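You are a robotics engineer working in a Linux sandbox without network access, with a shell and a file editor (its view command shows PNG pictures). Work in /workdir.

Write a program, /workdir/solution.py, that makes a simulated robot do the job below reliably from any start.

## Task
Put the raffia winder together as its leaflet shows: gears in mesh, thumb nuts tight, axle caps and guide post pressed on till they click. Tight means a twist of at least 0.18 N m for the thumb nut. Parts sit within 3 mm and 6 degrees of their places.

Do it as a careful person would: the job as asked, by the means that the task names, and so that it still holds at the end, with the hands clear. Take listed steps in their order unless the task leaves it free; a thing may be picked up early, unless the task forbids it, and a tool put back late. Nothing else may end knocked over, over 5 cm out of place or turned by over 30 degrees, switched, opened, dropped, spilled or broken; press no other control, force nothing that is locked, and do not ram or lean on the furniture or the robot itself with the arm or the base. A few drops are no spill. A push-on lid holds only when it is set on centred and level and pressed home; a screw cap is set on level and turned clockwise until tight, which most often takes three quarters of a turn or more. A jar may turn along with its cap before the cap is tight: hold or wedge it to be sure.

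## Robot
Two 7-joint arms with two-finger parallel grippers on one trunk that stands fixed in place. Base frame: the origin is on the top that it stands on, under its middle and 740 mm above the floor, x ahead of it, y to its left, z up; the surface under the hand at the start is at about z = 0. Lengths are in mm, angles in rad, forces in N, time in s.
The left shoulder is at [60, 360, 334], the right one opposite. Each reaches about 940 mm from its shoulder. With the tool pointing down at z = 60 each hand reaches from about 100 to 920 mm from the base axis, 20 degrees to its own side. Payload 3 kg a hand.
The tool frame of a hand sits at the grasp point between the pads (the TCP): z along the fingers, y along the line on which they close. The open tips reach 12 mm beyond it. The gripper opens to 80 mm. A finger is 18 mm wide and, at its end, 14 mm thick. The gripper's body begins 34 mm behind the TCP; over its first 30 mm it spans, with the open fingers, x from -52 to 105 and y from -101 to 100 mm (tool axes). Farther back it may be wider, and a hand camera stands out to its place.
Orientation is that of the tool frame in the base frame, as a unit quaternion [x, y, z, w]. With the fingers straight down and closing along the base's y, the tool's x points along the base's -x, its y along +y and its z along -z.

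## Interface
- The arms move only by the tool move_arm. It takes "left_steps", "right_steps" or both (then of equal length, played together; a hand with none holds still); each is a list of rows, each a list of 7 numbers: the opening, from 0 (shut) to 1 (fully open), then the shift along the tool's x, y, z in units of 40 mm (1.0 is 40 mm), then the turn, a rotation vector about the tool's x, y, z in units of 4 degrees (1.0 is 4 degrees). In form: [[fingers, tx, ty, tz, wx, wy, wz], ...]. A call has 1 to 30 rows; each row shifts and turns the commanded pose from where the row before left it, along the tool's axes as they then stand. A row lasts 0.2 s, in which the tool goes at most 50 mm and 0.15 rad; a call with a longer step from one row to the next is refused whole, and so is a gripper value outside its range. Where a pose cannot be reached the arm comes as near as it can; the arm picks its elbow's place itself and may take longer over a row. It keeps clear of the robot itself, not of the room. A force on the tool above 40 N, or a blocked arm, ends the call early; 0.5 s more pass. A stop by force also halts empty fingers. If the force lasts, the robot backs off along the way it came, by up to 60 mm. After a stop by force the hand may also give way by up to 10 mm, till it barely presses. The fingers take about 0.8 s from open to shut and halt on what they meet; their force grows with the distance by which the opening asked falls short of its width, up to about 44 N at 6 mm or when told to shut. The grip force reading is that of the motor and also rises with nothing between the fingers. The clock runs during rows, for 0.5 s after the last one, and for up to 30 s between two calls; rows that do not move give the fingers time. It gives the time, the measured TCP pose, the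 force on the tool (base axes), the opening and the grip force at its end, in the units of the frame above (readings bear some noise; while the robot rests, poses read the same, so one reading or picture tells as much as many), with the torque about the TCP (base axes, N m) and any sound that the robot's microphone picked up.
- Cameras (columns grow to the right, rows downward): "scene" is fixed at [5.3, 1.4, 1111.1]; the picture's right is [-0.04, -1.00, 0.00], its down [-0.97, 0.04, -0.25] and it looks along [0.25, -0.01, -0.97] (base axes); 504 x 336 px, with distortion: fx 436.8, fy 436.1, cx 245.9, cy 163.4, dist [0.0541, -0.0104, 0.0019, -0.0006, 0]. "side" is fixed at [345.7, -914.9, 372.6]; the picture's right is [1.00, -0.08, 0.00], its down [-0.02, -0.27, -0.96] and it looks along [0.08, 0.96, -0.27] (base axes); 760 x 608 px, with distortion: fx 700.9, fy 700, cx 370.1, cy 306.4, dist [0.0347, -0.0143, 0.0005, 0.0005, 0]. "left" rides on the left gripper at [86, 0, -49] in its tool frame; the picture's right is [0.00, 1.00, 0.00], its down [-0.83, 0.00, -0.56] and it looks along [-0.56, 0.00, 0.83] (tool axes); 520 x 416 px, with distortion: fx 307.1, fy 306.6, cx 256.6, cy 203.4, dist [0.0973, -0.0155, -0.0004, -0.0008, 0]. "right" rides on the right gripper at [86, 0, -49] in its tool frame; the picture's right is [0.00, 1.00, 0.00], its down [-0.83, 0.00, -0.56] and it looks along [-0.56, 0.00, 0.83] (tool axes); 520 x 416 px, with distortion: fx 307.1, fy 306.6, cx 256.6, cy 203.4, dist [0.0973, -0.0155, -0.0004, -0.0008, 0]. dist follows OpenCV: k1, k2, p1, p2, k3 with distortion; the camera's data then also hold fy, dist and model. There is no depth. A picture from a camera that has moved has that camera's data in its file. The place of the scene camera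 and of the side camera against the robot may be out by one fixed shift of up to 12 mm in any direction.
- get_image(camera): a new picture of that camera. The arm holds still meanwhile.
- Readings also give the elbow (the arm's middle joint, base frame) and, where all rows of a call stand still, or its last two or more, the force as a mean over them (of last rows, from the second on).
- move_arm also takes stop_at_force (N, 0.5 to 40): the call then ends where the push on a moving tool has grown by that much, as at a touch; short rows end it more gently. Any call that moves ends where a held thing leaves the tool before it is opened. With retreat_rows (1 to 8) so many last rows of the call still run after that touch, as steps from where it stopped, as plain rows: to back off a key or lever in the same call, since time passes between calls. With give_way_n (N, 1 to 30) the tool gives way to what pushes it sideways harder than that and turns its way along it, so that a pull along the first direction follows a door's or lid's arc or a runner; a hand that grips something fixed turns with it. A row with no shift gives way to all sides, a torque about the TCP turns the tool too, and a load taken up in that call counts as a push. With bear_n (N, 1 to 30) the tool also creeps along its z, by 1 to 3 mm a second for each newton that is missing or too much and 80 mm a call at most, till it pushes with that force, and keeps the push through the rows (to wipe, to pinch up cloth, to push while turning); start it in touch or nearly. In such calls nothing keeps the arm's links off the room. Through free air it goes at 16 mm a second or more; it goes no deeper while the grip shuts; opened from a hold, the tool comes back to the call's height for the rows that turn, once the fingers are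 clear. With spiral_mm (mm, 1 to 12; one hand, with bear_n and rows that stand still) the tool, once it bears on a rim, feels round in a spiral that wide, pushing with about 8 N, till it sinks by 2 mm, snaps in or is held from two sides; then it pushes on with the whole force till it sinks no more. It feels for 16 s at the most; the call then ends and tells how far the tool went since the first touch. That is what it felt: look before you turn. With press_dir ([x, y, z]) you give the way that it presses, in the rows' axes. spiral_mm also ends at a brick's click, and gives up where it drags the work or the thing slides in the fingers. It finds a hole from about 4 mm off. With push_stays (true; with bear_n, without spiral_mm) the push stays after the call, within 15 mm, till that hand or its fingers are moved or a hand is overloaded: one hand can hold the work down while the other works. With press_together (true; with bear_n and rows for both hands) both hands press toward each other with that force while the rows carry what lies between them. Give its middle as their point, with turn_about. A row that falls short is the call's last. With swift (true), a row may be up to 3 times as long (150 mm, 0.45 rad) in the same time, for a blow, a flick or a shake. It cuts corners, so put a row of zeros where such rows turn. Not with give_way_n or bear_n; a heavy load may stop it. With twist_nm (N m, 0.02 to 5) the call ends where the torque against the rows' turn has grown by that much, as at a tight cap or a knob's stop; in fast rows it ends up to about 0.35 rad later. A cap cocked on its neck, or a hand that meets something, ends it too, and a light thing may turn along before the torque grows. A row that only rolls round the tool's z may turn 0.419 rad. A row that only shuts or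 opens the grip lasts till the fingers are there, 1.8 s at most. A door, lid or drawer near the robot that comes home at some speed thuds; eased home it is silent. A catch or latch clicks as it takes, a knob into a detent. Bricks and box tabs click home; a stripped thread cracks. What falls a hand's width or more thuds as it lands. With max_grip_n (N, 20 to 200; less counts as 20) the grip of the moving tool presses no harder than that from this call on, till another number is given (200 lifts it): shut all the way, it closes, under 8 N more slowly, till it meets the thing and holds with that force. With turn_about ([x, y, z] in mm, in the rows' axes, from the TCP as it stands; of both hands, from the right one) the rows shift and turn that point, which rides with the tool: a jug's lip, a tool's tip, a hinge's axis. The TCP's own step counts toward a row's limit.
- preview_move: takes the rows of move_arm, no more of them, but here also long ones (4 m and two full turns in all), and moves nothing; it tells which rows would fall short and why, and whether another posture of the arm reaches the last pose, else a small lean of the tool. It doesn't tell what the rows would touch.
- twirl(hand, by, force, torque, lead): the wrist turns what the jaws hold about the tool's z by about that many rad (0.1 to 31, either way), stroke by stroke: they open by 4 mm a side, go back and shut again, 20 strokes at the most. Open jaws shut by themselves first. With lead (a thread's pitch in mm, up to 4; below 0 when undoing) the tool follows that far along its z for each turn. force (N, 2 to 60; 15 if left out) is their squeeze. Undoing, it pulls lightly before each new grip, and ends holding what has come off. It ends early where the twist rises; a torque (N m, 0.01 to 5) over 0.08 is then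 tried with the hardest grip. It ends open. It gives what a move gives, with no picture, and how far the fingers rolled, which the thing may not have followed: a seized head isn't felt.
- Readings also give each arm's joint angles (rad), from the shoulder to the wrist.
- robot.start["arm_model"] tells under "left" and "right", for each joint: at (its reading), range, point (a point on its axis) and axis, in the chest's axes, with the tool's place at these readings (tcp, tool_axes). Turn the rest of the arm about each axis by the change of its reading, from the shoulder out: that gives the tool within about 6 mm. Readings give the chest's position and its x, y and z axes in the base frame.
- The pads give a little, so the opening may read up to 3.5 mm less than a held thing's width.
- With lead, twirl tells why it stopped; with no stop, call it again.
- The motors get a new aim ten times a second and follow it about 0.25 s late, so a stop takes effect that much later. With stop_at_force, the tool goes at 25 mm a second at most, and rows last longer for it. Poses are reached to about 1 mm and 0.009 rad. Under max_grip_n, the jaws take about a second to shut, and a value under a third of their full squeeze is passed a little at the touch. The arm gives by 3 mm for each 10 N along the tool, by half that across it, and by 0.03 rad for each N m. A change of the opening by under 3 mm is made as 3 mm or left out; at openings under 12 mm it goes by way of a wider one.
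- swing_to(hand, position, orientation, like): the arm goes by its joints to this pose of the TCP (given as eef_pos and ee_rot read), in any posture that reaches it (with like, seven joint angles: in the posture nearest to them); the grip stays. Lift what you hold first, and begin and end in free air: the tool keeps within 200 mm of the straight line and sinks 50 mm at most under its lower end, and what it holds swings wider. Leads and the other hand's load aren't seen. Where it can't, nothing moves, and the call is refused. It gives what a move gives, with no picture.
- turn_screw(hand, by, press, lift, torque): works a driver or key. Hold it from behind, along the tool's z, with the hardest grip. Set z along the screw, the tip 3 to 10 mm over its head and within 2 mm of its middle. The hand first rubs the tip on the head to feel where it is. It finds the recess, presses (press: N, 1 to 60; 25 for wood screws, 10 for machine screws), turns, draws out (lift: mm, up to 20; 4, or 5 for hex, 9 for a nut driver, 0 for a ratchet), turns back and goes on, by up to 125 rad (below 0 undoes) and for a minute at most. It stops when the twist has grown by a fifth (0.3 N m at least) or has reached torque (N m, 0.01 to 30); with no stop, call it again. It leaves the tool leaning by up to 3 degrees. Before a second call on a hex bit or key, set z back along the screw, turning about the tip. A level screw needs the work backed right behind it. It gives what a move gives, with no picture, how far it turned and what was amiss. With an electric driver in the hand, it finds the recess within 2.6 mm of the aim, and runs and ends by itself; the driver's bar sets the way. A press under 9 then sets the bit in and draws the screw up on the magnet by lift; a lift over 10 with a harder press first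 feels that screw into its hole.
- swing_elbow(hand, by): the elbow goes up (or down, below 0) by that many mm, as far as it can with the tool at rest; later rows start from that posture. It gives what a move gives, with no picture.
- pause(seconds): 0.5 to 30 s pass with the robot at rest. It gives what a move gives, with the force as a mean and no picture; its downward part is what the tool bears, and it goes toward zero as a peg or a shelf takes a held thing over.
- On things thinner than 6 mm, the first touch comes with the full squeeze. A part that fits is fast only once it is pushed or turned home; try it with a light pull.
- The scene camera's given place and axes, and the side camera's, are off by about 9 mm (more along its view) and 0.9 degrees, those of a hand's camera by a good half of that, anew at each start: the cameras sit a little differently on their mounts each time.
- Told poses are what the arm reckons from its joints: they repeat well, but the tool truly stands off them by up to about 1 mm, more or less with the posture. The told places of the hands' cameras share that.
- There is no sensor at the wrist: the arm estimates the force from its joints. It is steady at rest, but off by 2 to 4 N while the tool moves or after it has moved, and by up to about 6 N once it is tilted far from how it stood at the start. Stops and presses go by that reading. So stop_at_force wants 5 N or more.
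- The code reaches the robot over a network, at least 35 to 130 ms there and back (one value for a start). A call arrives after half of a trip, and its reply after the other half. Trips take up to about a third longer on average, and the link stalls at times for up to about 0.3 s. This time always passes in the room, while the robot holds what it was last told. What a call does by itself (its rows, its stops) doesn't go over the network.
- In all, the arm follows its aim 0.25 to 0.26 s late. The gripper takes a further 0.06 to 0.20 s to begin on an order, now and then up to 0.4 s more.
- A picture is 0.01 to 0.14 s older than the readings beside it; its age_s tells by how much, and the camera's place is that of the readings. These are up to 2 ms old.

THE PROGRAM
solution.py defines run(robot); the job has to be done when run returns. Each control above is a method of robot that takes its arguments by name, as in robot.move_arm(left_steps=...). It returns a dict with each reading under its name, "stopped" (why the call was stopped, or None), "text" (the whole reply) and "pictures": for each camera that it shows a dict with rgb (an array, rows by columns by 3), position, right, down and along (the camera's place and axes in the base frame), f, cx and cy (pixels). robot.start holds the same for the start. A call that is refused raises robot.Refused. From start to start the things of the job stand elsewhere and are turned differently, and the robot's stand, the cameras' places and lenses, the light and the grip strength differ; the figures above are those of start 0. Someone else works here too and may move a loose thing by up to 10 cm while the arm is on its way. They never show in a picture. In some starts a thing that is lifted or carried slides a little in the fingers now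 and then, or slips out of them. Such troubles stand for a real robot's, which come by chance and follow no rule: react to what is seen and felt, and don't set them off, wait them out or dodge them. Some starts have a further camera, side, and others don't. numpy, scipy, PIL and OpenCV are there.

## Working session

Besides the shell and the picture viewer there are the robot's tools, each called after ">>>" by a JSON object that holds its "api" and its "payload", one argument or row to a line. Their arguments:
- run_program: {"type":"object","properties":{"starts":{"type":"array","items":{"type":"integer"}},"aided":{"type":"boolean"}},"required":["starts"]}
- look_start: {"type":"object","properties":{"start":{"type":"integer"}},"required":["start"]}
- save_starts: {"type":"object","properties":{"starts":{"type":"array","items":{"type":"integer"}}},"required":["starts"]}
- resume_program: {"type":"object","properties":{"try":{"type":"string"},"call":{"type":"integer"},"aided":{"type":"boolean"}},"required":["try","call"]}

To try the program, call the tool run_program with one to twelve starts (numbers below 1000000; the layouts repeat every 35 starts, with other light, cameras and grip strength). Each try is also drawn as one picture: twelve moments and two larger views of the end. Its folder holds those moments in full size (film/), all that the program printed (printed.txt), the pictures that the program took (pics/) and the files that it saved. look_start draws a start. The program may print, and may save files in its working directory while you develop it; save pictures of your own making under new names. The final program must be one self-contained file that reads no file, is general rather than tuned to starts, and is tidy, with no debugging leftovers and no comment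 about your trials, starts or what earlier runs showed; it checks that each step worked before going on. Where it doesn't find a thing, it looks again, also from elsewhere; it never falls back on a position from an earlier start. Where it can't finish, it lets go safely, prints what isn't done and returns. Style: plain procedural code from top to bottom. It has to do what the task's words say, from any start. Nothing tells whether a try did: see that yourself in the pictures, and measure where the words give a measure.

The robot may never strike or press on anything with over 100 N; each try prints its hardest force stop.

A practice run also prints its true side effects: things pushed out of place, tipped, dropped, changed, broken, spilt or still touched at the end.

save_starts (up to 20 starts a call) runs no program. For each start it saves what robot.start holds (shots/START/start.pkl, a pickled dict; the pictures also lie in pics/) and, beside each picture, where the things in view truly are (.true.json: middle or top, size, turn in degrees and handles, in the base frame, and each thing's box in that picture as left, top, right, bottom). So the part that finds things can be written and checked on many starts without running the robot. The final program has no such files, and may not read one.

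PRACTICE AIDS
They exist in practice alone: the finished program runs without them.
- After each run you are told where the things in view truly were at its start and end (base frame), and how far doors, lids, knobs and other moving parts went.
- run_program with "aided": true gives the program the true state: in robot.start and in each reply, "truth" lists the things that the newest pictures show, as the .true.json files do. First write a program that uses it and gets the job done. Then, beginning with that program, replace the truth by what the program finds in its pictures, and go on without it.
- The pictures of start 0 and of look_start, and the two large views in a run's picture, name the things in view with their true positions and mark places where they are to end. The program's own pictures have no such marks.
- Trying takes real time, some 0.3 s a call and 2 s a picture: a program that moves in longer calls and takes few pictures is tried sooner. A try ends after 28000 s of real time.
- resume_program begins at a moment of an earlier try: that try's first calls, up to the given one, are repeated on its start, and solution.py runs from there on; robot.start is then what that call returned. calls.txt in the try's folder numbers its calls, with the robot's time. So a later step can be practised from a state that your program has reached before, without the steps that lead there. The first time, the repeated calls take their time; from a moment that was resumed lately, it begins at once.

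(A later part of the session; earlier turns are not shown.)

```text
truly, at the start (base frame, mm): brass bush middle [322.0, 106.0, 5.0], turned 74.0 degrees; brass bush middle [469.0, 349.0, 5.0], turned 112.0 degrees; brass bush middle [461.0, 19.0, 5.0], turned 39.0 degrees; large gear middle [253.0, -157.0, 20.0], turned -164.0 degrees; small gear middle [137.0, 153.0, 20.0], turned -62.0 degrees; middle gear middle [281.0, 222.0, 9.0], turned -113.0 degrees; pillar middle [234.0, 434.0, 14.0], turned -90.0 degrees; pillar middle [306.0, -81.0, 14.0], turned 43.0 degrees; gear guard middle [500.0, 65.0, 15.0], turned -90.0 degrees; hand wheel middle [420.0, -156.0, 20.0], turned 62.0 degrees; reel middle [320.0, 362.0, 27.0], turned -35.0 degrees; card core middle [350.0, 515.0, 24.0], turned -143.0 degrees; top flange middle [164.0, 40.0, 9.0], turned -137.0 degrees; small raffia spool middle [546.0, 409.0, 25.0], turned 95.0 degrees; thumb nut middle [304.0, -242.0, 7.0], turned 119.0 degrees; thumb nut middle [296.0, -5.0, 7.0], turned -140.0 degrees
truly, at the end (base frame, mm): brass bush middle [385.0, 24.0, 23.0], turned -174.0 degrees; brass bush middle [385.0, 63.0, 23.0], turned 6.0 degrees; brass bush middle [385.0, -30.0, 23.0], turned -156.0 degrees; large gear middle [319.0, -69.0, 18.0], turned -48.0 degrees; small gear middle [385.0, 63.0, 48.0], turned -68.0 degrees; middle gear middle [385.0, 24.0, 37.0], turned -150.0 degrees; pillar middle [385.0, -93.0, 32.0], turned 156.0 degrees; pillar middle [385.0, 117.0, 32.0], turned -3.0 degrees; gear guard middle [383.0, 12.0, 61.0], turned -90.0 degrees; hand wheel middle [420.0, -156.0, 20.0], turned 62.0 degrees; reel middle [320.0, 362.0, 27.0], turned -35.0 degrees; card core middle [350.0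, 515.0, 24.0], turned -143.0 degrees; top flange middle [164.0, 40.0, 9.0], turned -137.0 degrees; small raffia spool middle [546.0, 409.0, 25.0], turned 95.0 degrees; thumb nut middle [304.0, -242.0, 7.0], turned 119.0 degrees; thumb nut middle [296.0, -5.0, 7.0], turned -140.0 degrees
] ELBOW left [ 0.6 -0.1 -1.   2.9 -0.2  0.9  0.1] [110.1, 411.0, 653.0]
[166] pick pillar [233.5 434.1  -0.1] l191 y-8 t35 ro0 score 0.85 True w 16.2 err [-0.5  0.1 -0.1] tilt 0
[169] grip 0.78 moved [-0.1  0.4 -0.1] [0. 0. 0.] err [-0.7  0.7 -0.2] tilt 0
[172] set down [ 241. -101.   -0.]
[178] pick pillar [ 240.4 -100.7   -0.1] l495 y9 t0 ro0 score 1 True w 16.7 err [ 0.4  0.3 -0.1] tilt 0
[181] grip 0.75 moved [-0.2  0.3 -0.2] [0. 0. 0.] err [-0.4  0.7 -0.6] tilt 0
[181] over l557 y-35 t0 ro0 seat [384.8 -92.6  18.2] shift [-0.1  0.6  0.2]
[183]   move_ l [385.  -94.4  81.2] F [-0.2 -0.3 -0.1] Mz 0.01 w 16.1 | row 5 (left hand): the force on the tool changed by as much as was asked; the comman | 
[184]   move_ l [384.6 -93.   47.3] F [-1.  -1.4  2.2] Mz -0.07 w 16.1 | row 2 (left hand): it sank and bears again, or is held from two sides; the commanded | the left tool went since the first touch: [-0.6, 0.8, -0.1]
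[184] lowered True 18.0 off [ 0.3 -0.2]
[187] on pin [-0.4 -0.6 -0.5] yaw -120.6 match 0.86 err [-0.5 -0.1 -0.4] tilt 0
[187] confirm True seat yaw -120.6
[187] ===== 8 guard t 336.9
[191]   swing l [288.  686.2 332.3] F [-1.7  0.5  0.2] Mz -0.08 w 26.0 |  | left hand out of reach, approached as far as the arm can: row 1
[195]   swing r [482.   22.5  82.5] F [ 2.3 -1.5  2. ] Mz -0.13 w 79.9 |  | right hand out of reach, approached as far as the arm can: row 1
[199] pick guard [500.1  64.9  12.2] r572 y48 t0 ro-4 score 1 True w 43.4 err [ 0.1 -0.1 -0.3] tilt 0 yawerr -0.1
[202] grip 0.15 moved [-0. -0. -0.] [-0.  0.  0.] err [ 0.8 -2.9 -0.7] tilt 2 yawerr -0.7
[202] over r462 y45 t0 ro-4 seat [385.3  12.   46.1] shift [0.2 0.2 0.1]
[204]   move_ r [386.6 -30.2  66.8] F [6.1 0.8 1.3] Mz -0.05 w 33.7 | row 5 (right hand): the force on the tool passed its limit at 40 N (the readings are | 
[205]   move_ r [384.1 -30.2  72.9] F [-0.3  5.3  9.8] Mz -0.4 w 16.2 |  | the right tool went since the first touch: [-2.8, -1.0, 3.4]
Looking for it again: the guard slipped from the fingers.
[205] search ['guard'] []
[207]   move_ r [380.4 -23.6 173.6] F [ 1.7 -0.7  1.5] Mz -0.34 w 0.0 | row 5 (right hand): the force on the tool passed its limit at 45 N (the readings are | 
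Stopped: the right arm was stopped on its way. Not fitted: guard, nut, nut, wheel, reel, core, flange, cap, cap, spool, post
[212]   swing r [ 255.4 -638.9  419.3] F [ 2.2 -1.3  1.6] Mz 0.07 w 0.0 |  | right hand out of reach, approached as far as the arm can: row 1
[212] end t 400.9 cpu 66

start 7: the program ran to its end; ended at 701 s after 292 calls; force stops 1, the hardest at 40 N; side effects: none; picture: runs/024_start7/film.png
truly, at the start (base frame, mm): brass bush middle [346.0, 1.0, 5.0], turned 156.0 degrees; brass bush middle [229.0, 172.0, 5.0], turned 10.0 degrees; brass bush middle [174.0, 70.0, 5.0], turned -129.0 degrees; large gear middle [10.0, -177.0, 20.0], turned 65.0 degrees; small gear middle [242.0, -160.0, 20.0], turned 85.0 degrees; middle gear middle [85.0, 143.0, 9.0], turned -31.0 degrees; pillar middle [467.0, 254.0, 14.0], turned -80.0 degrees; pillar middle [384.0, 30.0, 14.0], turned -170.0 degrees; gear guard middle [400.0, -25.0, 15.0], turned -135.0 degrees; hand wheel middle [100.0, -68.0, 20.0], turned -55.0 degrees; reel middle [656.0, 239.0, 27.0], turned -140.0 degrees; card core middle [417.0, 439.0, 24.0], turned -30.0 degrees; top flange middle [308.0, 286.0, 9.0], turned 118.0 degrees; small raffia spool middle [534.0, 443.0, 25.0], turned -50.0 degrees; thumb nut middle [-62.0, -55.0, 7.0], turned 138.0 degrees; thumb nut middle [146.0, -222.0, 7.0], turned 100.0 degrees
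truly, at the end (base frame, mm): brass bush middle [251.0, -11.0, 23.0], turned 137.0 degrees; brass bush middle [289.0, 28.0, 23.0], turned -47.0 degrees; brass bush middle [317.0, 55.0, 23.0], turned -145.0 degrees; large gear middle [251.0, -11.0, 48.0], turned 44.0 degrees; small gear middle [317.0, 55.0, 48.0], turned 43.0 degrees; middle gear middle [289.0, 28.0, 37.0], turned 136.0 degrees; pillar middle [207.0, -55.0, 32.0], turned -156.0 degrees; pillar middle [355.0, 93.0, 32.0], turned -96.0 degrees; gear guard middle [281.0, 20.0, 49.0], turned -135.0 degrees; hand wheel middle [100.0, -68.0, 20.0], turned -55.0 degrees; reel middle [656.0, 239.0, 27.0], turned -140.0 degrees; card core middle [417.0, 439.0, 24.0], turned -30.0 degrees; top flange middle [308.0, 286.0, 9.0], turned 118.0 degrees; small raffia spool middle [534.0, 443.0, 25.0], turned -50.0 degrees; thumb nut middle [-62.0, -55.0, 7.0], turned 138.0 degrees; thumb nut middle [206.0, -55.0, 59.0], turned 85.0 degrees
se)
[251] PREVIEW right hand would fall short: row 16 (row 16: the arm would meet the other arm; short by 11.0 mm and 0.0 rad; another posture of the arm reaches the last pose)
[252] PREVIEW right hand would fall short: row 13 (row 13: the arm would meet the other arm; short by 11.0 mm and 0.0 rad; another posture of the arm reaches the last pose)
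[253] PREVIEW right hand would fall short: row 17 (row 17: the arm would meet the other arm; short by 30.0 mm and 0.0 rad; another posture of the arm reaches the last pose)
[256]   swing r [180.2 142.7  50.5] F [-0.9 -0.2  1.9] Mz 0.15 w 24.5 |  | right hand out of reach, approached as far as the arm can: row 1
[257] grip 0.39 moved [0.  0.2 0. ] [ 0. -0.  0.] err [ 1.2  1.4 -1.4] tilt 1
[258]   move_ r [182.4 142.5  19.7] F [-1.   0.4  3.4] Mz 0.27 w 24.5 | row 9 (right hand): the force on the tool changed by as much as was asked; the comma | 
[260] set down [181.1 140.5  -0. ]
[266] pick nut [180.  139.    0.1] r515 y14 t0 ro0 score 1 True w 24.5 err [ 0.  -0.  -0.1] tilt 0
[269] grip 0.72 moved [0.  0.1 0. ] [ 0. -0. -0.] err [ 0.4  0.6 -0.2] tilt 0
[269] over r338 y-4 t-0 ro0 seat [206.4 -54.9  58.1] shift [-0.   0.4  0.1]
[271]   move_ r [206.8 -54.8  75.2] F [-1.9  0.9 -0.3] Mz 0.27 w 24.5 | row 4 (right hand): the force on the tool changed by as much as was asked; the comma | 
[271] lowered True 57.7 off [0.3 0.2]
[283]   move_ r [206.6 -55.2  68.7] F [-1.6 -1.6  5.8] Mz -0.09 w 24.5 | row 4 (right hand): the torque grew by the amount asked; the commanded pose is now t | 
[286]   move_ r [206.7 -55.2  68.9] F [-4.3 -1.3  2. ] Mz -0.08 w 24.5 | row 4 (right hand): the torque grew by the amount asked; the commanded pose is now t | 
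[290] on pin [-0.2 -0.1 -0.3] yaw -77.9 match 0.49 err [ 0.3  0.  -0.3] tilt 0
[290] confirm True seat yaw -77.9
[290] ===== 10 nut t 666.4
[290] pick nut [-63.3 -54.8  -0. ] r331 y53 t45 ro0 score 0.62 False w 34.6 err [-1.3  0.2 -0.2] tilt 0
[290] pick nut [-63.3 -54.8  -0. ] r330 y82 t45 ro0 score 0.62 False w 34.6 err [-1.3  0.2 -0.2] tilt 0
[290] pick nut [-63.3 -54.8  -0. ] r328 y112 t45 ro0 score 0.62 False w 34.6 err [-1.3  0.2 -0.2] tilt 0
[292] pick nut [-63.3 -54.8  -0. ] l435 y-58 t53 ro0 score 0.62 False w 26.0 err [-1.3  0.2 -0.2] tilt 0
[292] pick nut [-63.3 -54.8  -0. ] l433 y-88 t53 ro0 score 0.62 False w 26.0 err [-1.3  0.2 -0.2] tilt 0
Stopped: the nut cannot be gripped. Not fitted: nut, wheel, reel, core, flange, cap, cap, spool, post
[292] end t 700.7 cpu 213

start 8: the program ran to its end; ended at 644 s after 338 calls; force stops 4, the hardest at 43 N; side effects: none; picture: runs/024_start8/film.png
truly, at the start (base frame, mm): brass bush middle [219.0, -205.0, 5.0], turned 117.0 degrees; brass bush middle [355.0, 234.0, 5.0], turned 3.0 degrees; brass bush middle [491.0, 108.0, 5.0], turned -158.0 degrees; large gear middle [233.0, -7.0, 20.0], turned -169.0 degrees; small gear middle [277.0, 112.0, 20.0], turned 98.0 degrees; middle gear middle [213.0, -275.0, 9.0], turned -133.0 degrees; pillar middle [296.0, -82.0, 14.0], turned -73.0 degrees; pillar middle [123.0, 177.0, 14.0], turned -143.0 degrees; gear guard middle [500.0, -35.0, 15.0], turned -90.0 degrees; hand wheel middle [429.0, -311.0, 20.0], turned -171.0 degrees; reel middle [241.0, 355.0, 27.0], turned -113.0 degrees; card core middle [325.0, 419.0, 24.0], turned -137.0 degrees; top flange middle [607.0, 330.0, 9.0], turned -93.0 degrees; small raffia spool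 middle [459.0, 226.0, 25.0], turned -14.0 degrees; thumb nut middle [229.0, -99.0, 7.0], turned -158.0 degrees; thumb nut middle [347.0, -415.0, 7.0], turned 68.0 degrees
truly, at the end (base frame, mm): brass bush middle [385.0, -76.0, 23.0], turned 113.0 degrees; brass bush middle [385.0, -37.0, 23.0], turned -26.0 degrees; brass bush middle [385.0, -130.0, 23.0], turned -73.0 degrees; large gear middle [385.0, -130.0, 48.0], turned -175.0 degrees; small gear middle [385.0, -37.0, 48.0], turned 98.0 degrees; middle gear middle [385.0, -76.0, 37.0], turned -119.0 degrees; pillar middle [385.0, 17.0, 32.0], turned -87.0 degrees; pillar middle [385.0, -193.0, 32.0], turned -158.0 degrees; gear guard middle [485.0, -32.0, 15.0], turned -93.0 degrees; hand wheel middle [429.0, -311.0, 20.0], turned -171.0 degrees; reel middle [241.0, 355.0, 27.0], turned -113.0 degrees; card core middle [325.0, 419.0, 24.0], turned -137.0 degrees; top flange middle [607.0, 330.0, 9.0], turned -93.0 degrees; small raffia spool middle [459.0, 226.0, 25.0], turned -14.0 degrees; thumb nut middle [229.0, -99.0, 7.0], turned -158.0 degrees; thumb nut middle [347.0, -415.0, 7.0], turned 68.0 degrees
 Mz 0.12 w 17.1 | row 2 (left hand): it sank and bears again, or is held from two sides; the commanded | the left tool went since the first touch: [-1.6, 0.5, -33.9]
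[241] lowered True 18.0 off [ 3.5 -0. ]
[244] on pin [ 0.2 -0.1  1.5] yaw -15.5 match 0.67 err [-2.6 -0.9  2.2] tilt 0
[244] confirm True seat yaw -15.5
[244] ===== 7 pillar t 478.4
[246] ELBOW left [ 0.4 -0.1  0.9  2.9  0.1  0.9 -0.1] [59.1, 289.9, 653.0]
[250] ELBOW left [ 0.4 -0.1  0.9  2.9  0.1  0.9 -0.1] [62.0, 289.0, 653.0]
[250] pick pillar [121.4 176.6   0.1] l193 y-3 t35 ro0 score 0.78 True w 15.9 err [-1.6 -0.4  0. ] tilt 0
[253]   swing l [201.8  18.9  61.5] F [-0.9 -1.1  1.2] Mz -0.04 w 15.9 |  | left hand out of reach, approached as far as the arm can: row 1
[254] grip 0.18 moved [ 0.  -0.1  0. ] [-0. -0. -0.] err [ 0.5 -1.   2.6] tilt 1
[255]   move_ l [201.4  17.3  34.6] F [0.5 1.5 3.4] Mz -0.08 w 15.9 | row 8 (left hand): the force on the tool changed by as much as was asked; the comman | 
[257] set down [200.9  19.    0. ]
[263] pick pillar [199.1  17.6   0.3] l369 y8 t0 ro0 score 1 True w 16.8 err [-1.9 -1.4  0.3] tilt 0
[266] grip 0.09 moved [-0.  0. -0.] [ 0.  0. -0.] err [ 0.8 -1.5  0.1] tilt 0
[266] over l642 y-30 t-0 ro0 seat [ 383.  -192.9   18.7] shift [-2.  -0.6  0.7]
[268]   move_ l [ 383.3 -193.8   91.8] F [ 0.7 -0.1  1.3] Mz 0.03 w 15.9 | row 4 (left hand): the force on the tool changed by as much as was asked; the comman | 
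[269]   move_ l [ 385.2 -194.1   47.8] F [-1.4  2.1  2.8] Mz -0.04 w 15.9 | row 2 (left hand): it sank and bears again, or is held from two sides; the commanded | the left tool went since the first touch: [1.3, -0.6, -34.0]
[269] lowered True 17.5 off [ 2.  -1.3]
[272] on pin [0.3 0.6 1. ] yaw -30.2 match 0.8 err [-1.7  0.7  1.6] tilt 0
[272] confirm True seat yaw -30.2
[272] ===== 8 guard t 528.8
[272] search ['guard'] []
[302] ELBOW right [ 0.3 -0.2  1.   2.5  0.2  1.3 -0.2] [8.0, -303.0, 651.0]
[309]   swing r [ 160.7 -181.   202.6] F [-1.4  0.2  1.7] Mz -0.01 w 28.2 |  | right hand out of reach, approached as far as the arm can: row 1
[318]   swing l [131.8 155.3 215.9] F [0.5 0.9 2. ] Mz -0.04 w 26.1 |  | left hand out of reach, approached as far as the arm can: row 1
[328]   swing l [289.5 686.8 330.5] F [-1.8  0.8  1.3] Mz 0.05 w 26.1 |  | left hand out of reach, approached as far as the arm can: row 1
Stopped: no guard is to be seen. Not fitted: guard, nut, nut, wheel, reel, core, flange, cap, cap, spool, post
[338] end t 644.4 cpu 122

start 9: the program ran to its end; ended at 916 s after 448 calls; force stops 0; side effects: none; picture: runs/024_start9/film.png
truly, at the start (base frame, mm): brass bush middle [252.0, 170.0, 5.0], turned -52.0 degrees; brass bush middle [317.0, -26.0, 5.0], turned 106.0 degrees; brass bush middle [303.0, -111.0, 5.0], turned -122.0 degrees; large gear middle [398.0, -470.0, 20.0], turned 113.0 degrees; small gear middle [165.0, -229.0, 20.0], turned 65.0 degrees; middle gear middle [281.0, 67.0, 9.0], turned 94.0 degrees; pillar middle [172.0, 56.0, 14.0], turned -76.0 degrees; pillar middle [206.0, 180.0, 14.0], turned 152.0 degrees; gear guard middle [500.0, -35.0, 15.0], turned -90.0 degrees; hand wheel middle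 [485.0, -263.0, 20.0], turned -167.0 degrees; reel middle [527.0, 378.0, 27.0], turned 94.0 degrees; card core middle [131.0, 168.0, 24.0], turned -27.0 degrees; top flange middle [400.0, 351.0, 9.0], turned -12.0 degrees; small raffia spool middle [533.0, 228.0, 25.0], turned -62.0 degrees; thumb nut middle [267.0, -53.0, 7.0], turned 30.0 degrees; thumb nut middle [528.0, -402.0, 7.0], turned 167.0 degrees
truly, at the end (base frame, mm): brass bush middle [385.0, -76.0, 23.0], turned -69.0 degrees; brass bush middle [385.0, -130.0, 23.0], turned -148.0 degrees; brass bush middle [385.0, -37.0, 23.0], turned -158.0 degrees; large gear middle [385.0, -130.0, 48.0], turned -179.0 degrees; small gear middle [385.0, -37.0, 48.0], turned 97.0 degrees; middle gear middle [385.0, -76.0, 37.0], turned -3.0 degrees; pillar middle [385.0, -193.0, 32.0], turned 156.0 degrees; pillar middle [385.0, 17.0, 32.0], turned -180.0 degrees; gear guard middle [385.0, -87.0, 49.0], turned -90.0 degrees; hand wheel middle [385.0, -129.0, 74.0], turned -89.0 degrees; reel middle [385.0, -37.0, 80.0], turned 98.0 degrees; card core middle [385.0, -37.0, 83.0], turned -13.0 degrees; top flange middle [385.0, -37.0, 115.0], turned -74.0 degrees; small raffia spool middle [386.0, 113.0, 43.0], turned 178.0 degrees; thumb nut middle [385.0, 17.0, 59.0], turned 118.0 degrees; thumb nut middle [385.0, -193.0, 59.0], turned -119.0 degrees
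at yaw -60.1
[362] ===== 15 cap t 772.4
[368] pick cap [ 265.5 -190.1   -1.1] l587 y55 t0 ro0 score 0.87 True w 16.8 
[371] grip 0.49 moved [-0.1 -0.  -0.1] [ 0.  0. -0.] 
[371] over l512 y-9 t0 ro-0 seat [385.2 -36.9 130.2] shift [1.  0.5 0.2]
[373] lowered True 130.8 off [ 0.2 -1. ]
[374]   move_ l [385.3 -38.  142.7] F [ 2.  -3.8  2.5] Mz 0.14 w 16.8 | row 9 (left hand): the force on the tool changed by as much as was asked; the comman | heard: snap
[378] on pin [ 0.6 -0.5 -0.5] yaw -45.2 match 0.73 
[378] confirm True seat yaw -45.2
[378] ===== 16 cap t 794.5
[386] pick cap [ 334.7 -391.3   -0.2] r277 y6 t12 ro0 score 0.83 True w 16.8 
[389] grip 0.83 moved [-0. -0. -0.] [-0.  0. -0.] 
[392] set down [ 400.1 -379.8   -0. ]
[398] pick cap [ 400.  -380.    -0.2] r341 y3 t0 ro0 score 1 True w 16.8 
[401] grip 0.62 moved [-0.1 -0.  -0.2] [-0.  0.  0.] 
[401] over r397 y55 t0 ro0 seat [ 383.9 -130.1   75.4] shift [-0.2  0.3  0.4]
[403] lowered True 73.9 off [ 0.2 -0.2]
[404]   move_ r [ 383.9 -130.1   87.8] F [ 0.3  1.9 -1.5] Mz -0.13 w 16.8 | row 8 (right hand): the force on the tool changed by as much as was asked; the comma | 
[406]   move_ r [ 384.5 -130.    82.1] F [ 4.4  3.9 -9.3] Mz -0.07 w 16.8 | row 9 (right hand): the force on the tool changed by as much as was asked; the comma | heard: snap
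[410] on pin [ 0.1  0.7 -1.2] yaw 90.0 match 0.88 
[410] confirm True seat yaw 90.0
[410] ===== 17 spool t 851.5
[418] pick spool [532.5 227.7   0.2] l490 y31 t0 ro0 score 0.78 True w 50.2 err [-0.5 -0.3  0.2] tilt 0
[421] grip 0.35 moved [ 0.  -0.1  0. ] [-0. -0. -0.] err [-0.3  0.6 -0.2] tilt 0
[421] over l410 y-68 t0 ro-0 seat [385.1 113.2  18.2] shift [0.9 0.6 0.2]
[424] lowered True 17.9 off [ 1.3 -0.7]
[427] on pin [ 0.1 -0.9 -2.5] yaw -120.2 match 0.36 err [-0.9 -0.7 -2.3] tilt 0
[430] on pin [1.1 0.2 1.1] yaw -120.2 match 0.6 err [0.2 0.4 1.2] tilt 0
[430] confirm True seat yaw -120.2
[430] ===== 18 post t 889.2
[436] pick post [485.1 155.3   0.1] l471 y11 t0 ro0 score 1 True w 21.8 
[439] grip 0.35 moved [-0.   0.3 -0. ] [ 0.  0. -0.] 
[439] over l441 y-17 t-0 ro-0 seat [385.4  63.3   4.3] shift [1.3 0.8 0.3]
[441] lowered True 2.4 off [ 0.4 -0.1]
[442]   move_ l [385.2  62.5  89.4] F [-1.4 -0.2  4. ] Mz 0.1 w 21.8 | row 7 (left hand): the force on the tool changed by as much as was asked; the comman | heard: snap
[446] on pin [-0.4  0.1  1. ] yaw -45.3 match 0.72 
[446] confirm True seat yaw -45.3
The winder is put together.
[448] end t 916.5 cpu 75

start 10: the program ran to its end; ended at 1015 s after 503 calls; force stops 0; side effects: none; picture: runs/024_start10/film.png
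truly, at the start (base frame, mm): brass bush middle [207.0, -79.0, 5.0], turned 73.0 degrees; brass bush middle [187.0, 26.0, 5.0], turned 106.0 degrees; brass bush middle [251.0, -175.0, 5.0], turned 124.0 degrees; large gear middle [100.0, -232.0, 20.0], turned -66.0 degrees; small gear middle [249.0, 224.0, 20.0], turned -82.0 degrees; middle gear middle [414.0, -522.0, 9.0], turned -172.0 degrees; pillar middle [454.0, 148.0, 14.0], turned -67.0 degrees; pillar middle [87.0, -58.0, 14.0], turned 21.0 degrees; gear guard middle [450.0, -85.0, 15.0], turned -90.0 degrees; hand wheel middle [432.0, -310.0, 20.0], turned 100.0 degrees; reel middle [142.0, 231.0, 27.0], turned -120.0 degrees; card core middle [138.0, 79.0, 24.0], turned 103.0 degrees; top flange middle [332.0, 154.0, 9.0], turned 134.0 degrees; small raffia spool middle [400.0, 257.0, 25.0], turned -94.0 degrees; thumb nut middle [356.0, -389.0, 7.0], turned -11.0 degrees; thumb nut middle [302.0, -406.0, 7.0], turned -171.0 degrees
truly, at the end (base frame, mm): brass bush middle [335.0, -87.0, 23.0], turned 71.0 degrees; brass bush middle [335.0, -126.0, 23.0], turned 44.0 degrees; brass bush middle [335.0, -180.0, 23.0], turned 80.0 degrees; large gear middle [335.0, -180.0, 48.0], turned -91.0 degrees; small gear middle [335.0, -87.0, 48.0], turned -96.0 degrees; middle gear middle [335.0, -126.0, 37.0], turned 159.0 degrees; pillar middle [335.0, -33.0, 32.0], turned -97.0 degrees; pillar middle [335.0, -243.0, 32.0], turned -69.0 degrees; gear guard middle [335.0, -137.0, 49.0], turned -90.0 degrees; hand wheel middle [335.0, -181.0, 74.0], turned -91.0 degrees; reel middle [335.0, -87.0, 80.0], turned -96.0 degrees; card core middle [335.0, -88.0, 83.0], turned 163.0 degrees; top flange middle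 [335.0, -87.0, 115.0], turned 148.0 degrees; small raffia spool middle [336.0, 63.0, 43.0], turned 161.0 degrees; thumb nut middle [335.0, -243.0, 59.0], turned -16.0 degrees; thumb nut middle [335.0, -33.0, 59.0], turned -58.0 degrees
    -0.9] r393 y13 t0 ro0 score 0.88 True w 17.2 
[428] grip 0.33 moved [-0.1 -0.  -0.1] [-0.  0. -0.] 
[428] over r388 y1 t1 ro-0 seat [335.1 -87.1 130.1] shift [-0.3 -0.2  0.1]
[432] lowered True 129.9 off [0.6 0.6]
[433]   move_ r [336.  -86.5 144. ] F [ 4.7  2.7 -0.2] Mz 0.12 w 17.2 | row 7 (right hand): the force on the tool changed by as much as was asked; the comma | 
[435]   move_ r [336.3 -86.  139.8] F [ 7.8  3.5 -7.3] Mz 0.12 w 17.4 | row 10 (right hand): the force on the tool changed by as much as was asked; the comm | heard: snap
[439] on pin [0.6 0.5 0.3] yaw 45.1 match 0.74 
[439] confirm True seat yaw 45.1
[439] ===== 16 cap t 906.1
[445] pick cap [ 138.  -455.3   -0.2] r129 y6 t53 ro0 score 0.83 True w 16.7 
[448] grip 0.65 moved [-7.5  0.1  6.3] [ 0.  -0.1 -0. ] 
[451] set down [ 379.9 -439.5   -0. ]
[457] pick cap [ 379.9 -439.5   -0.4] r330 y-16 t0 ro0 score 1 True w 17.2 
[460] grip 0.72 moved [-0.1 -0.  -0.1] [0. 0. 0.] 
[460] over r329 y57 t0 ro0 seat [ 335.6 -180.4   75.1] shift [ 0.  -0.5  0.1]
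[463] lowered True 72.6 off [0.  0.3]
[464]   move_ r [ 335.4 -179.6   87.1] F [-0.3  0.9 -4.3] Mz 0.08 w 17.2 | row 7 (right hand): the force on the tool changed by as much as was asked; the comma | heard: snap
[468] on pin [-0.3  0.7 -1.1] yaw 150.2 match 0.88 
[468] confirm True seat yaw 150.2
[468] ===== 17 spool t 952.1
[471]   swing r [ 289.  -687.1  328.6] F [ 1.1 -0.1 -0.1] Mz 0.01 w 26.2 |  | right hand out of reach, approached as far as the arm can: row 1
[477] pick spool [399.4 257.7   0.2] l355 y17 t0 ro0 score 0.71 True w 51.2 err [-0.6  0.7  0.2] tilt 0
[480] grip 0.33 moved [0.  0.2 0. ] [ 0. -0.  0.] err [-0.1  1.3  0.2] tilt 0
[480] over l405 y-57 t-0 ro-0 seat [334.8  63.4  18.1] shift [-0.2  0.3  0.1]
[482] lowered True 18.1 off [0.9 0.2]
[485] on pin [ 0.1 -0.1 -0.3] yaw -105.1 match 0.59 err [-1.   0.3 -0.1] tilt 0
[485] confirm True seat yaw -105.1
[485] ===== 18 post t 986.3
[491] pick post [435.3 105.5   0.3] l453 y19 t0 ro0 score 1 True w 21.8 
[494] grip 0.34 moved [-0.   0.1 -0. ] [ 0.  0. -0.] 
[494] over l443 y-8 t-0 ro-0 seat [335.   13.4   4. ] shift [-0.2  0.3  0. ]
[496] lowered True 2.8 off [0.1 0.6]
[497]   move_ l [335.   12.5  88.7] F [-3.  -5.8  0.3] Mz -0.07 w 21.8 | row 6 (left hand): the force on the tool changed by as much as was asked; the comman | heard: snap
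[501] on pin [-0.3  0.4  1.2] yaw -45.2 match 0.73 
[501] confirm True seat yaw -45.2
The winder is put together.
[503] end t 1015.3 cpu 101

start 11: the program ran to its end; ended at 906 s after 434 calls; force stops 0; side effects: none; picture: runs/024_start11/film.png
truly, at the start (base frame, mm): brass bush middle [339.0, 275.0, 5.0], turned -151.0 degrees; brass bush middle [316.0, 140.0, 5.0], turned 86.0 degrees; brass bush middle [449.0, -37.0, 5.0], turned -128.0 degrees; large gear middle [156.0, -230.0, 20.0], turned -35.0 degrees; small gear middle [222.0, -48.0, 20.0], turned 140.0 degrees; middle gear middle [261.0, -214.0, 9.0], turned 44.0 degrees; pillar middle [301.0, 11.0, 14.0], turned -36.0 degrees; pillar middle [279.0, -101.0, 14.0], turned 149.0 degrees; gear guard middle [500.0, -85.0, 15.0], turned -90.0 degrees; hand wheel middle [435.0, -361.0, 20.0], turned 100.0 degrees; reel middle [332.0, 204.0, 27.0], turned 33.0 degrees; card core middle [109.0, -44.0, 24.0], turned -97.0 degrees; top flange middle [515.0, 248.0, 9.0], turned -26.0 degrees; small raffia spool middle [341.0, 353.0, 25.0], turned 167.0 degrees; thumb nut middle [538.0, -502.0, 7.0], turned -121.0 degrees; thumb nut middle [501.0, -453.0, 7.0], turned -111.0 degrees
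truly, at the end (base frame, mm): brass bush middle [385.0, -180.0, 23.0], turned 119.0 degrees; brass bush middle [385.0, -87.0, 23.0], turned 88.0 degrees; brass bush middle [385.0, -126.0, 23.0], turned 172.0 degrees; large gear middle [385.0, -180.0, 48.0], turned 2.0 degrees; small gear middle [385.0, -87.0, 48.0], turned 88.0 degrees; middle gear middle [385.0, -126.0, 37.0], turned -45.0 degrees; pillar middle [385.0, -33.0, 32.0], turned 25.0 degrees; pillar middle [385.0, -243.0, 32.0], turned -170.0 degrees; gear guard middle [386.0, -138.0, 49.0], turned -90.0 degrees; hand wheel middle [385.0, -180.0, 74.0], turned -89.0 degrees; reel middle [385.0, -87.0, 80.0], turned 90.0 degrees; card core middle [385.0, -87.0, 83.0], turned -52.0 degrees; top flange middle [385.0, -87.0, 115.0], turned -72.0 degrees; small raffia spool middle [386.0, 63.0, 43.0], turned 137.0 degrees; thumb nut middle [385.0, -33.0, 59.0], turned -28.0 degrees; thumb nut middle [385.0, -243.0, 59.0], turned -45.0 degrees
yaw -45.2
[343] ===== 15 cap t 742.0
[353] pick cap [ 480.1 -267.6   -0.5] r431 y108 t0 ro0 score 0.87 True w 17.0 
[356] grip 0.74 moved [-0.1  0.  -0.1] [0. 0. 0.] 
[356] over r427 y5 t-0 ro0 seat [385.5 -85.9 130.1] shift [0.1 0.1 0.1]
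[358] lowered True 128.3 off [-0.4  0.4]
[359]   move_ r [385.9 -85.4 143.6] F [-1.  -1.1 -0.1] Mz 0.3 w 17.0 | row 7 (right hand): the force on the tool changed by as much as was asked; the comma | heard: snap
[363] on pin [0.3 0.4 0.5] yaw -75.2 match 0.67 
[363] confirm True seat yaw -75.2
[363] ===== 16 cap t 776.7
[369] pick cap [ 278.3 -303.8   -0.6] l701 y-109 t0 ro0 score 0.85 False w 29.6 
[378] pick cap [ 281.4 -303.    -0.8] r227 y1 t25 ro0 score 0.86 True w 16.6 
[381] grip 0.72 moved [0.1 0.  0.2] [ 0. -0.  0.] 
[382]   move_ r [ 382.8 -379.7   19.2] F [-0.2 -0.8  2.1] Mz 0.44 w 16.6 | row 9 (right hand): the force on the tool changed by as much as was asked; the comma | 
[384] set down [ 380.5 -379.6   -0. ]
[390] pick cap [ 379.8 -379.    -0.3] r321 y49 t0 ro0 score 1 True w 17.0 
[393] grip 0.57 moved [-0.1  0.  -0.1] [ 0.  0. -0.] 
[393] over r372 y61 t-0 ro-0 seat [ 385.6 -178.9   75.2] shift [0.  0.  0.2]
[395] lowered True 74.1 off [ 0.1 -0. ]
[396]   move_ r [ 385.4 -179.3   86.9] F [-0.6  0.4 -1.1] Mz 0.25 w 17.0 | row 7 (right hand): the force on the tool changed by as much as was asked; the comma | heard: snap
[400] on pin [ 0.1  0.7 -1.1] yaw 30.3 match 0.89 
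[400] confirm True seat yaw 30.3
[400] ===== 17 spool t 848.6
[408] pick spool [339.8 352.3   0.4] l281 y1 t12 ro0 score 0.74 True w 51.1 err [-1.2 -0.7  0.4] tilt 0
[411] grip 0.49 moved [ 0.  -0.2  0. ] [-0. -0. -0.] err [-1.5  0.3  0.7] tilt 0
[411] over l441 y12 t12 ro0 seat [383.5  63.   18.1] shift [-1.6 -1.   0.1]
[413] lowered True 18.4 off [ 1.  -0.2]
[416] on pin [-0.1  0.2  1.6] yaw -29.8 match 0.65 err [-2.6  0.2  1.7] tilt 0
[416] confirm True seat yaw -29.8
[416] ===== 18 post t 879.3
[422] pick post [484.4 105.1  -0. ] l495 y16 t0 ro0 score 1 True w 21.8 
[425] grip 0.31 moved [-0.  -0.2 -0. ] [-0.  0.  0.] 
[425] over l475 y-13 t-0 ro-0 seat [383.6  12.9   4.1] shift [-1.6 -1.2  0.1]
[427] lowered True 2.2 off [ 0.2 -0.1]
[428]   move_ l [384.4  12.7  88.5] F [-0.4  0.8  0.9] Mz 0.14 w 21.8 | row 7 (left hand): the force on the tool changed by as much as was asked; the comman | heard: snap
[432] on pin [-0.1  0.4  1.3] yaw -45.5 match 0.75 
[432] confirm True seat yaw -45.5
The winder is put together.
[434] end t 906.0 cpu 74

start 12: the program ran to its end; ended at 371 s after 373 calls; force stops 0; side effects: none; picture: runs/024_start12/film.png
truly, at the start (base frame, mm): brass bush middle [254.0, -150.0, 5.0], turned 4.0 degrees; brass bush middle [389.0, 271.0, 5.0], turned 133.0 degrees; brass bush middle [288.0, 189.0, 5.0], turned -17.0 degrees; large gear middle [92.0, -146.0, 20.0], turned -159.0 degrees; small gear middle [274.0, 25.0, 20.0], turned 12.0 degrees; middle gear middle [192.0, -173.0, 9.0], turned -96.0 degrees; pillar middle [670.0, 259.0, 14.0], turned -32.0 degrees; pillar middle [227.0, 170.0, 14.0], turned 2.0 degrees; gear guard middle [500.0, 15.0, 15.0], turned -90.0 degrees; hand wheel middle [356.0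, -238.0, 20.0], turned -79.0 degrees; reel middle [206.0, 112.0, 27.0], turned 91.0 degrees; card core middle [176.0, 257.0, 24.0], turned -145.0 degrees; top flange middle [318.0, 359.0, 9.0], turned -78.0 degrees; small raffia spool middle [472.0, 340.0, 25.0], turned 1.0 degrees; thumb nut middle [310.0, -319.0, 7.0], turned 71.0 degrees; thumb nut middle [307.0, -428.0, 7.0], turned 136.0 degrees
truly, at the end (base frame, mm): brass bush middle [385.0, -80.0, 23.0], turned 96.0 degrees; brass bush middle [385.0, 13.0, 23.0], turned 176.0 degrees; brass bush middle [385.0, -26.0, 23.0], turned -45.0 degrees; large gear middle [385.0, -80.0, 48.0], turned 178.0 degrees; small gear middle [385.0, 13.0, 48.0], turned -92.0 degrees; middle gear middle [385.0, -26.0, 37.0], turned 159.0 degrees; pillar middle [280.0, -60.0, 14.0], turned 13.0 degrees; pillar middle [385.0, 67.0, 32.0], turned -28.0 degrees; gear guard middle [500.0, 15.0, 15.0], turned -90.0 degrees; hand wheel middle [356.0, -238.0, 20.0], turned -79.0 degrees; reel middle [206.0, 112.0, 27.0], turned 91.0 degrees; card core middle [176.0, 257.0, 24.0], turned -145.0 degrees; top flange middle [318.0, 359.0, 9.0], turned -78.0 degrees; small raffia spool middle [472.0, 340.0, 25.0], turned 1.0 degrees; thumb nut middle [310.0, -319.0, 7.0], turned 71.0 degrees; thumb nut middle [307.0, -428.0, 7.0], turned 136.0 degrees
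.0 mm and 0.017 rad; ano
[360] PREVIEW left hand would fall short: row 3, 4, 5, 6, 17, 18, 19, 21, 22 (row 3: joint 5, 6 at its end (1 is at the shoulder); short by 33.0 mm and 0.017 rad; another pos
[361] PREVIEW left hand would fall short: row 3, 4, 5, 6, 7, 8, 12, 14, 16, 18, 20 (row 3: joint 5, 6 at its end (1 is at the shoulder); short by 13.0 mm and 0.017 rad; anoth
[362] PREVIEW left hand would fall short: row 3, 4, 5, 6, 7, 8, 14, 16, 17, 18 (row 3: joint 5, 6 at its end (1 is at the shoulder); short by 23.0 mm and 0.0 rad; another pos
[363] PREVIEW left hand would fall short: row 2, 3, 4, 5, 6, 7, 8, 9, 10, 11, 12, 13 (row 2: joint 5, 6 at its end (1 is at the shoulder); short by 69.0 mm and 0.0 rad; anoth
[364] PREVIEW left hand would fall short: row 3, 4, 5, 6, 7, 8, 19, 20, 21 (row 3: joint 5, 6 at its end (1 is at the shoulder); short by 23.0 mm and 0.0 rad; another posture
[365] PREVIEW left hand would fall short: row 3, 4, 5, 6, 7, 8, 14, 16, 17, 18 (row 3: joint 5, 6 at its end (1 is at the shoulder); short by 23.0 mm and 0.0 rad; another pos
[366] PREVIEW left hand would fall short: row 3, 4, 5, 6, 9, 11, 13 (row 3: joint 5, 6 at its end (1 is at the shoulder); short by 33.0 mm and 0.017 rad; another posture of t
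[367] PREVIEW left hand would fall short: row 3, 4, 5, 6, 12, 13, 14, 15, 16 (row 3: joint 5, 6 at its end (1 is at the shoulder); short by 33.0 mm and 0.017 rad; another pos
[368] PREVIEW left hand would fall short: row 3, 4, 5, 6, 15, 16, 19 (row 3: joint 5, 6 at its end (1 is at the shoulder); short by 33.0 mm and 0.017 rad; another posture of 
[369] PREVIEW left hand would fall short: row 3, 4, 5, 6, 7, 8, 11, 13, 15, 16 (row 3: joint 5, 6 at its end (1 is at the shoulder); short by 13.0 mm and 0.017 rad; another p
[370] PREVIEW left hand would fall short: row 3, 4, 5, 6, 7, 8, 13, 15, 16, 17 (row 3: joint 5, 6 at its end (1 is at the shoulder); short by 23.0 mm and 0.0 rad; another pos
[371] PREVIEW left hand would fall short: row 3, 4, 5, 6, 7, 8, 14, 15, 16, 17, 18 (row 3: joint 5, 6 at its end (1 is at the shoulder); short by 23.0 mm and 0.0 rad; another
[372] PREVIEW left hand would fall short: row 3, 4, 5, 6, 7, 8, 17, 18 (row 3: joint 5, 6 at its end (1 is at the shoulder); short by 23.0 mm and 0.0 rad; another posture of 
[373] PREVIEW left hand would fall short: row 3, 4, 5, 6, 7, 8, 13, 15, 16, 17 (row 3: joint 5, 6 at its end (1 is at the shoulder); short by 23.0 mm and 0.0 rad; another pos
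[373] end t 331.1 cpu 74
```

```bash
cd /workdir && cat > pr.sh <<'EOF'
f=runs/$1/dev.txt; [ -f $f ] || f=runs/$1/printed.txt
sed 's/the force on the tool changed by as much as was asked[^|]*/FORCE /; s/move_ //; s/ | *| *$//; s/ | $//; s/row [0-9]* ([a-z]* hand): //; s/it sank and bears again[^|]*/SANK /; s/the [a-z]* tool went since the first touch/went/; s/  */ /g; s/\[ /[/g' $f | grep -v 'swing .*out of reach' | cut -c1-${2:-170}
EOF
sh pr.sh 024_start6 | sed -n '1,70p'
```

```text
[34] ELBOW right [0. 0.3 0.9 2.3 -0.3 0.7 0.4] [192.1, -291.2, 624.2]
[38] calib right [-1.7 1.5 1.2 0.2 -0. -0.4] [385.1 64.8 0. ] -0.08 5
[55] calib left [1.5 -4.5 9.6 0.1 -0.1 -0.4] [384.7 65.4 0. ] -0.05 5
[55] search [] [('small gear', np.float64(0.5))]
[58] survey leaflet [array([164., -10., 0.])] guard:1.00 post:1.00 middle gear:0.99 wheel:0.78 spool:0.80 small gear:0.75 flange:0.71 bush:0.84 reel:0.67 nut:0.78 pillar:
[58] ===== 0 bush t 104.1
[64] pick bush [469.3 349.5 -0.2] l410 y61 t0 ro0 score 0.83 True w 17.9 err [0.3 0.5 -0.6] tilt 0
[67] grip 0.79 moved [-0. 0.3 -0.1] [0. -0. 0.] err [0.1 -0.4 -0.2] tilt 0
[67] over l441 y-2 t-0 ro0 seat [384.9 63.3 17.9] shift [-0.2 0.5 -0.1]
[70] lowered True 95.4 off [0.4 -0.5]
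[73] on pin [-0.2 0.1 -0.6] yaw -105.2 match 0.74 err [-0.3 0.3 -1. ] tilt 0
[73] confirm True seat yaw -105.2
[73] ===== 1 bush t 133.7
[79] pick bush [322.2 107. -0.1] l364 y-136 t12 ro0 score 0.84 True w 16.9 err [0.2 1. -0.5] tilt 0
[82] grip 0.49 moved [0. -0. 0.1] [-0. 0. -0.] err [0.1 -1.2 -0.8] tilt 0
[82] over l467 y-14 t12 ro-0 seat [384.6 24.4 18. ] shift [-0.4 0.6 0. ]
[84] lowered True 17.7 off [0.8 -0.8]
[87] on pin [0.2 -0.2 -0.8] yaw 119.8 match 0.74 err [-0.2 0.2 -1.1] tilt 0
[87] confirm True seat yaw 119.8
[87] ===== 2 bush t 159.6
[93] pick bush [460.5 19.6 0.1] l523 y-154 t0 ro0 score 0.81 True w 17.8 err [-0.5 0.6 -0.3] tilt 0
[96] grip 0.75 moved [-0. 0.3 -0. ] [0. -0. -0.] err [-0.3 0.3 -0.6] tilt 0
[96] over l512 y5 t-0 ro0 seat [384.6 -29.6 18. ] shift [-0.4 0.6 0. ]
[98] lowered True 41.9 off [0.2 -0.1]
[101] on pin [0.2 0.2 0.2] yaw 150.1 match 0.73 err [-0.2 0.6 -0.1] tilt 0
[101] confirm True seat yaw 150.1
[101] ===== 3 small gear t 193.6
[107] pick small gear [136.5 153. 0.1] l222 y-5 t25 ro0 score 0.83 True w 19.5 err [-0.5 0. -0. ] tilt 0 yawerr 0.3
[110] grip 0.49 moved [-0.1 0.2 -0.1] [-0.3 0. 0.6] err [-0.2 0.9 -0.1] tilt 0 yawerr -0.7
[110] over l441 y-61 t25 ro-0 seat [384.7 63.7 28.2] shift [-0.4 0.9 0.2]
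[113] lowered True 81.7 off [0.9 0.1]
[116] on pin [-0. -0.2 1.2] yaw 101.1 match 0.43 err [-0.3 0.5 1.2] tilt 0 yawerr 0.1
[116] confirm True seat yaw 90.3
[116] ===== 4 middle gear t 216.5
[122] pick middle gear [281.4 222.5 0.4] l261 y2 t12 ro0 score 0.99 True w 19.5 err [0.4 0.5 -0.2] tilt 0 yawerr -0.5
[125] grip 0.6 moved [-0. 0.6 0. ] [0. 0. -0.1] err [0.1 -0. 0.1] tilt 0 yawerr -0.1
[125] over l467 y-12 t12 ro0 seat [384.8 24.3 28.4] shift [-0.3 0.5 0.4]
[127] lowered True 28.6 off [0.6 -0.2]
[130] on pin [0. -0.1 -0. ] yaw -17.9 match 0.72 err [-0.2 0.2 -0.2] tilt 0 yawerr 0.4
[130] confirm True seat yaw -18.3
[130] ===== 5 large gear t 237.7
[136] pick large gear [253.2 -156.8 0. ] l551 y9 t0 ro0 score 0.83 True w 19.5 err [0.2 0.2 -0.1] tilt 0 yawerr 0.1
[139] grip 0.53 moved [-0.1 0.4 -0.2] [0. 0. 0.5] err [-0.4 0.4 0.3] tilt 0 yawerr -0.4
[139] over l508 y-21 t-0 ro0 seat [384.8 -29.6 28.1] shift [-0.2 0.6 0.1]
[143] lowered True 28.5 off [0.5 -0.3]
[146] on pin [-0.2 -0. 0.3] yaw 4.6 match 0.65 err [-0.4 0.4 0.3] tilt 0 yawerr -0.4
[146] confirm True seat yaw 5.2
[146] ===== 6 pillar t 262.0
[152] pick pillar [306.7 -81. -0.4] l505 y61 t0 ro0 score 0.83 True w 17.1 err [0.7 0. -0.4] tilt 0
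[155] grip 0.72 moved [-0.1 0.4 -0.2] [0. 0. 0.] err [-0.2 -0.1 -0. ] tilt 0
[155] over l406 y-8 t0 ro0 seat [384.9 117.3 17.9] shift [-0.3 0.6 -0.1]
[157] lowered True 18.0 off [0.5 -0.5]
[160] on pin [0.5 -0.7 -0.7] yaw -45.3 match 0.71 err [0.4 -0.3 -0.8] tilt 0
[160] confirm True seat yaw -45.3
[160] ===== 7 pillar t 286.3
[162] ELBOW left [0.6 -0.1 -1. 2.9 -0.2 0.9 0. ] [113.0, 408.0, 652.9]
[166] ELBOW left [0.6 -0.1 -1. 2.9 -0.2 0.9 0.1] [110.1, 411.0, 653.0]
[166] pick pillar [233.5 434.1 -0.1] l191 y-8 t35 ro0 score 0.85 True w 16.2 err [-0.5 0.1 -0.1] tilt 0
[169] grip 0.78 moved [-0.1 0.4 -0.1] [0. 0. 0.] err [-0.7 0.7 -0.2] tilt 0
[172] set down [241. -101. -0.]
[178] pick pillar [240.4 -100.7 -0.1] l495 y9 t0 ro0 score 1 True w 16.7 err [0.4 0.3 -0.1] tilt 0
[181] grip 0.75 moved [-0.2 0.3 -0.2] [0. 0. 0.] err [-0.4 0.7 -0.6] tilt 0
[181] over l557 y-35 t0 ro0 seat [384.8 -92.6 18.2] shift [-0.1 0.6 0.2]
[183] l [385. -94.4 81.2] F [-0.2 -0.3 -0.1] Mz 0.01 w 16.1 | FORCE
[184] l [384.6 -93. 47.3] F [-1. -1.4 2.2] Mz -0.07 w 16.1 | SANK | went: [-0.6, 0.8, -0.1]
[184] lowered True 18.0 off [0.3 -0.2]
[187] on pin [-0.4 -0.6 -0.5] yaw -120.6 match 0.86 err [-0.5 -0.1 -0.4] tilt 0
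[187] confirm True seat yaw -120.6
[187] ===== 8 guard t 336.9
[199] pick guard [500.1 64.9 12.2] r572 y48 t0 ro-4 score 1 True w 43.4 err [0.1 -0.1 -0.3] tilt 0 yawerr -0.1
```

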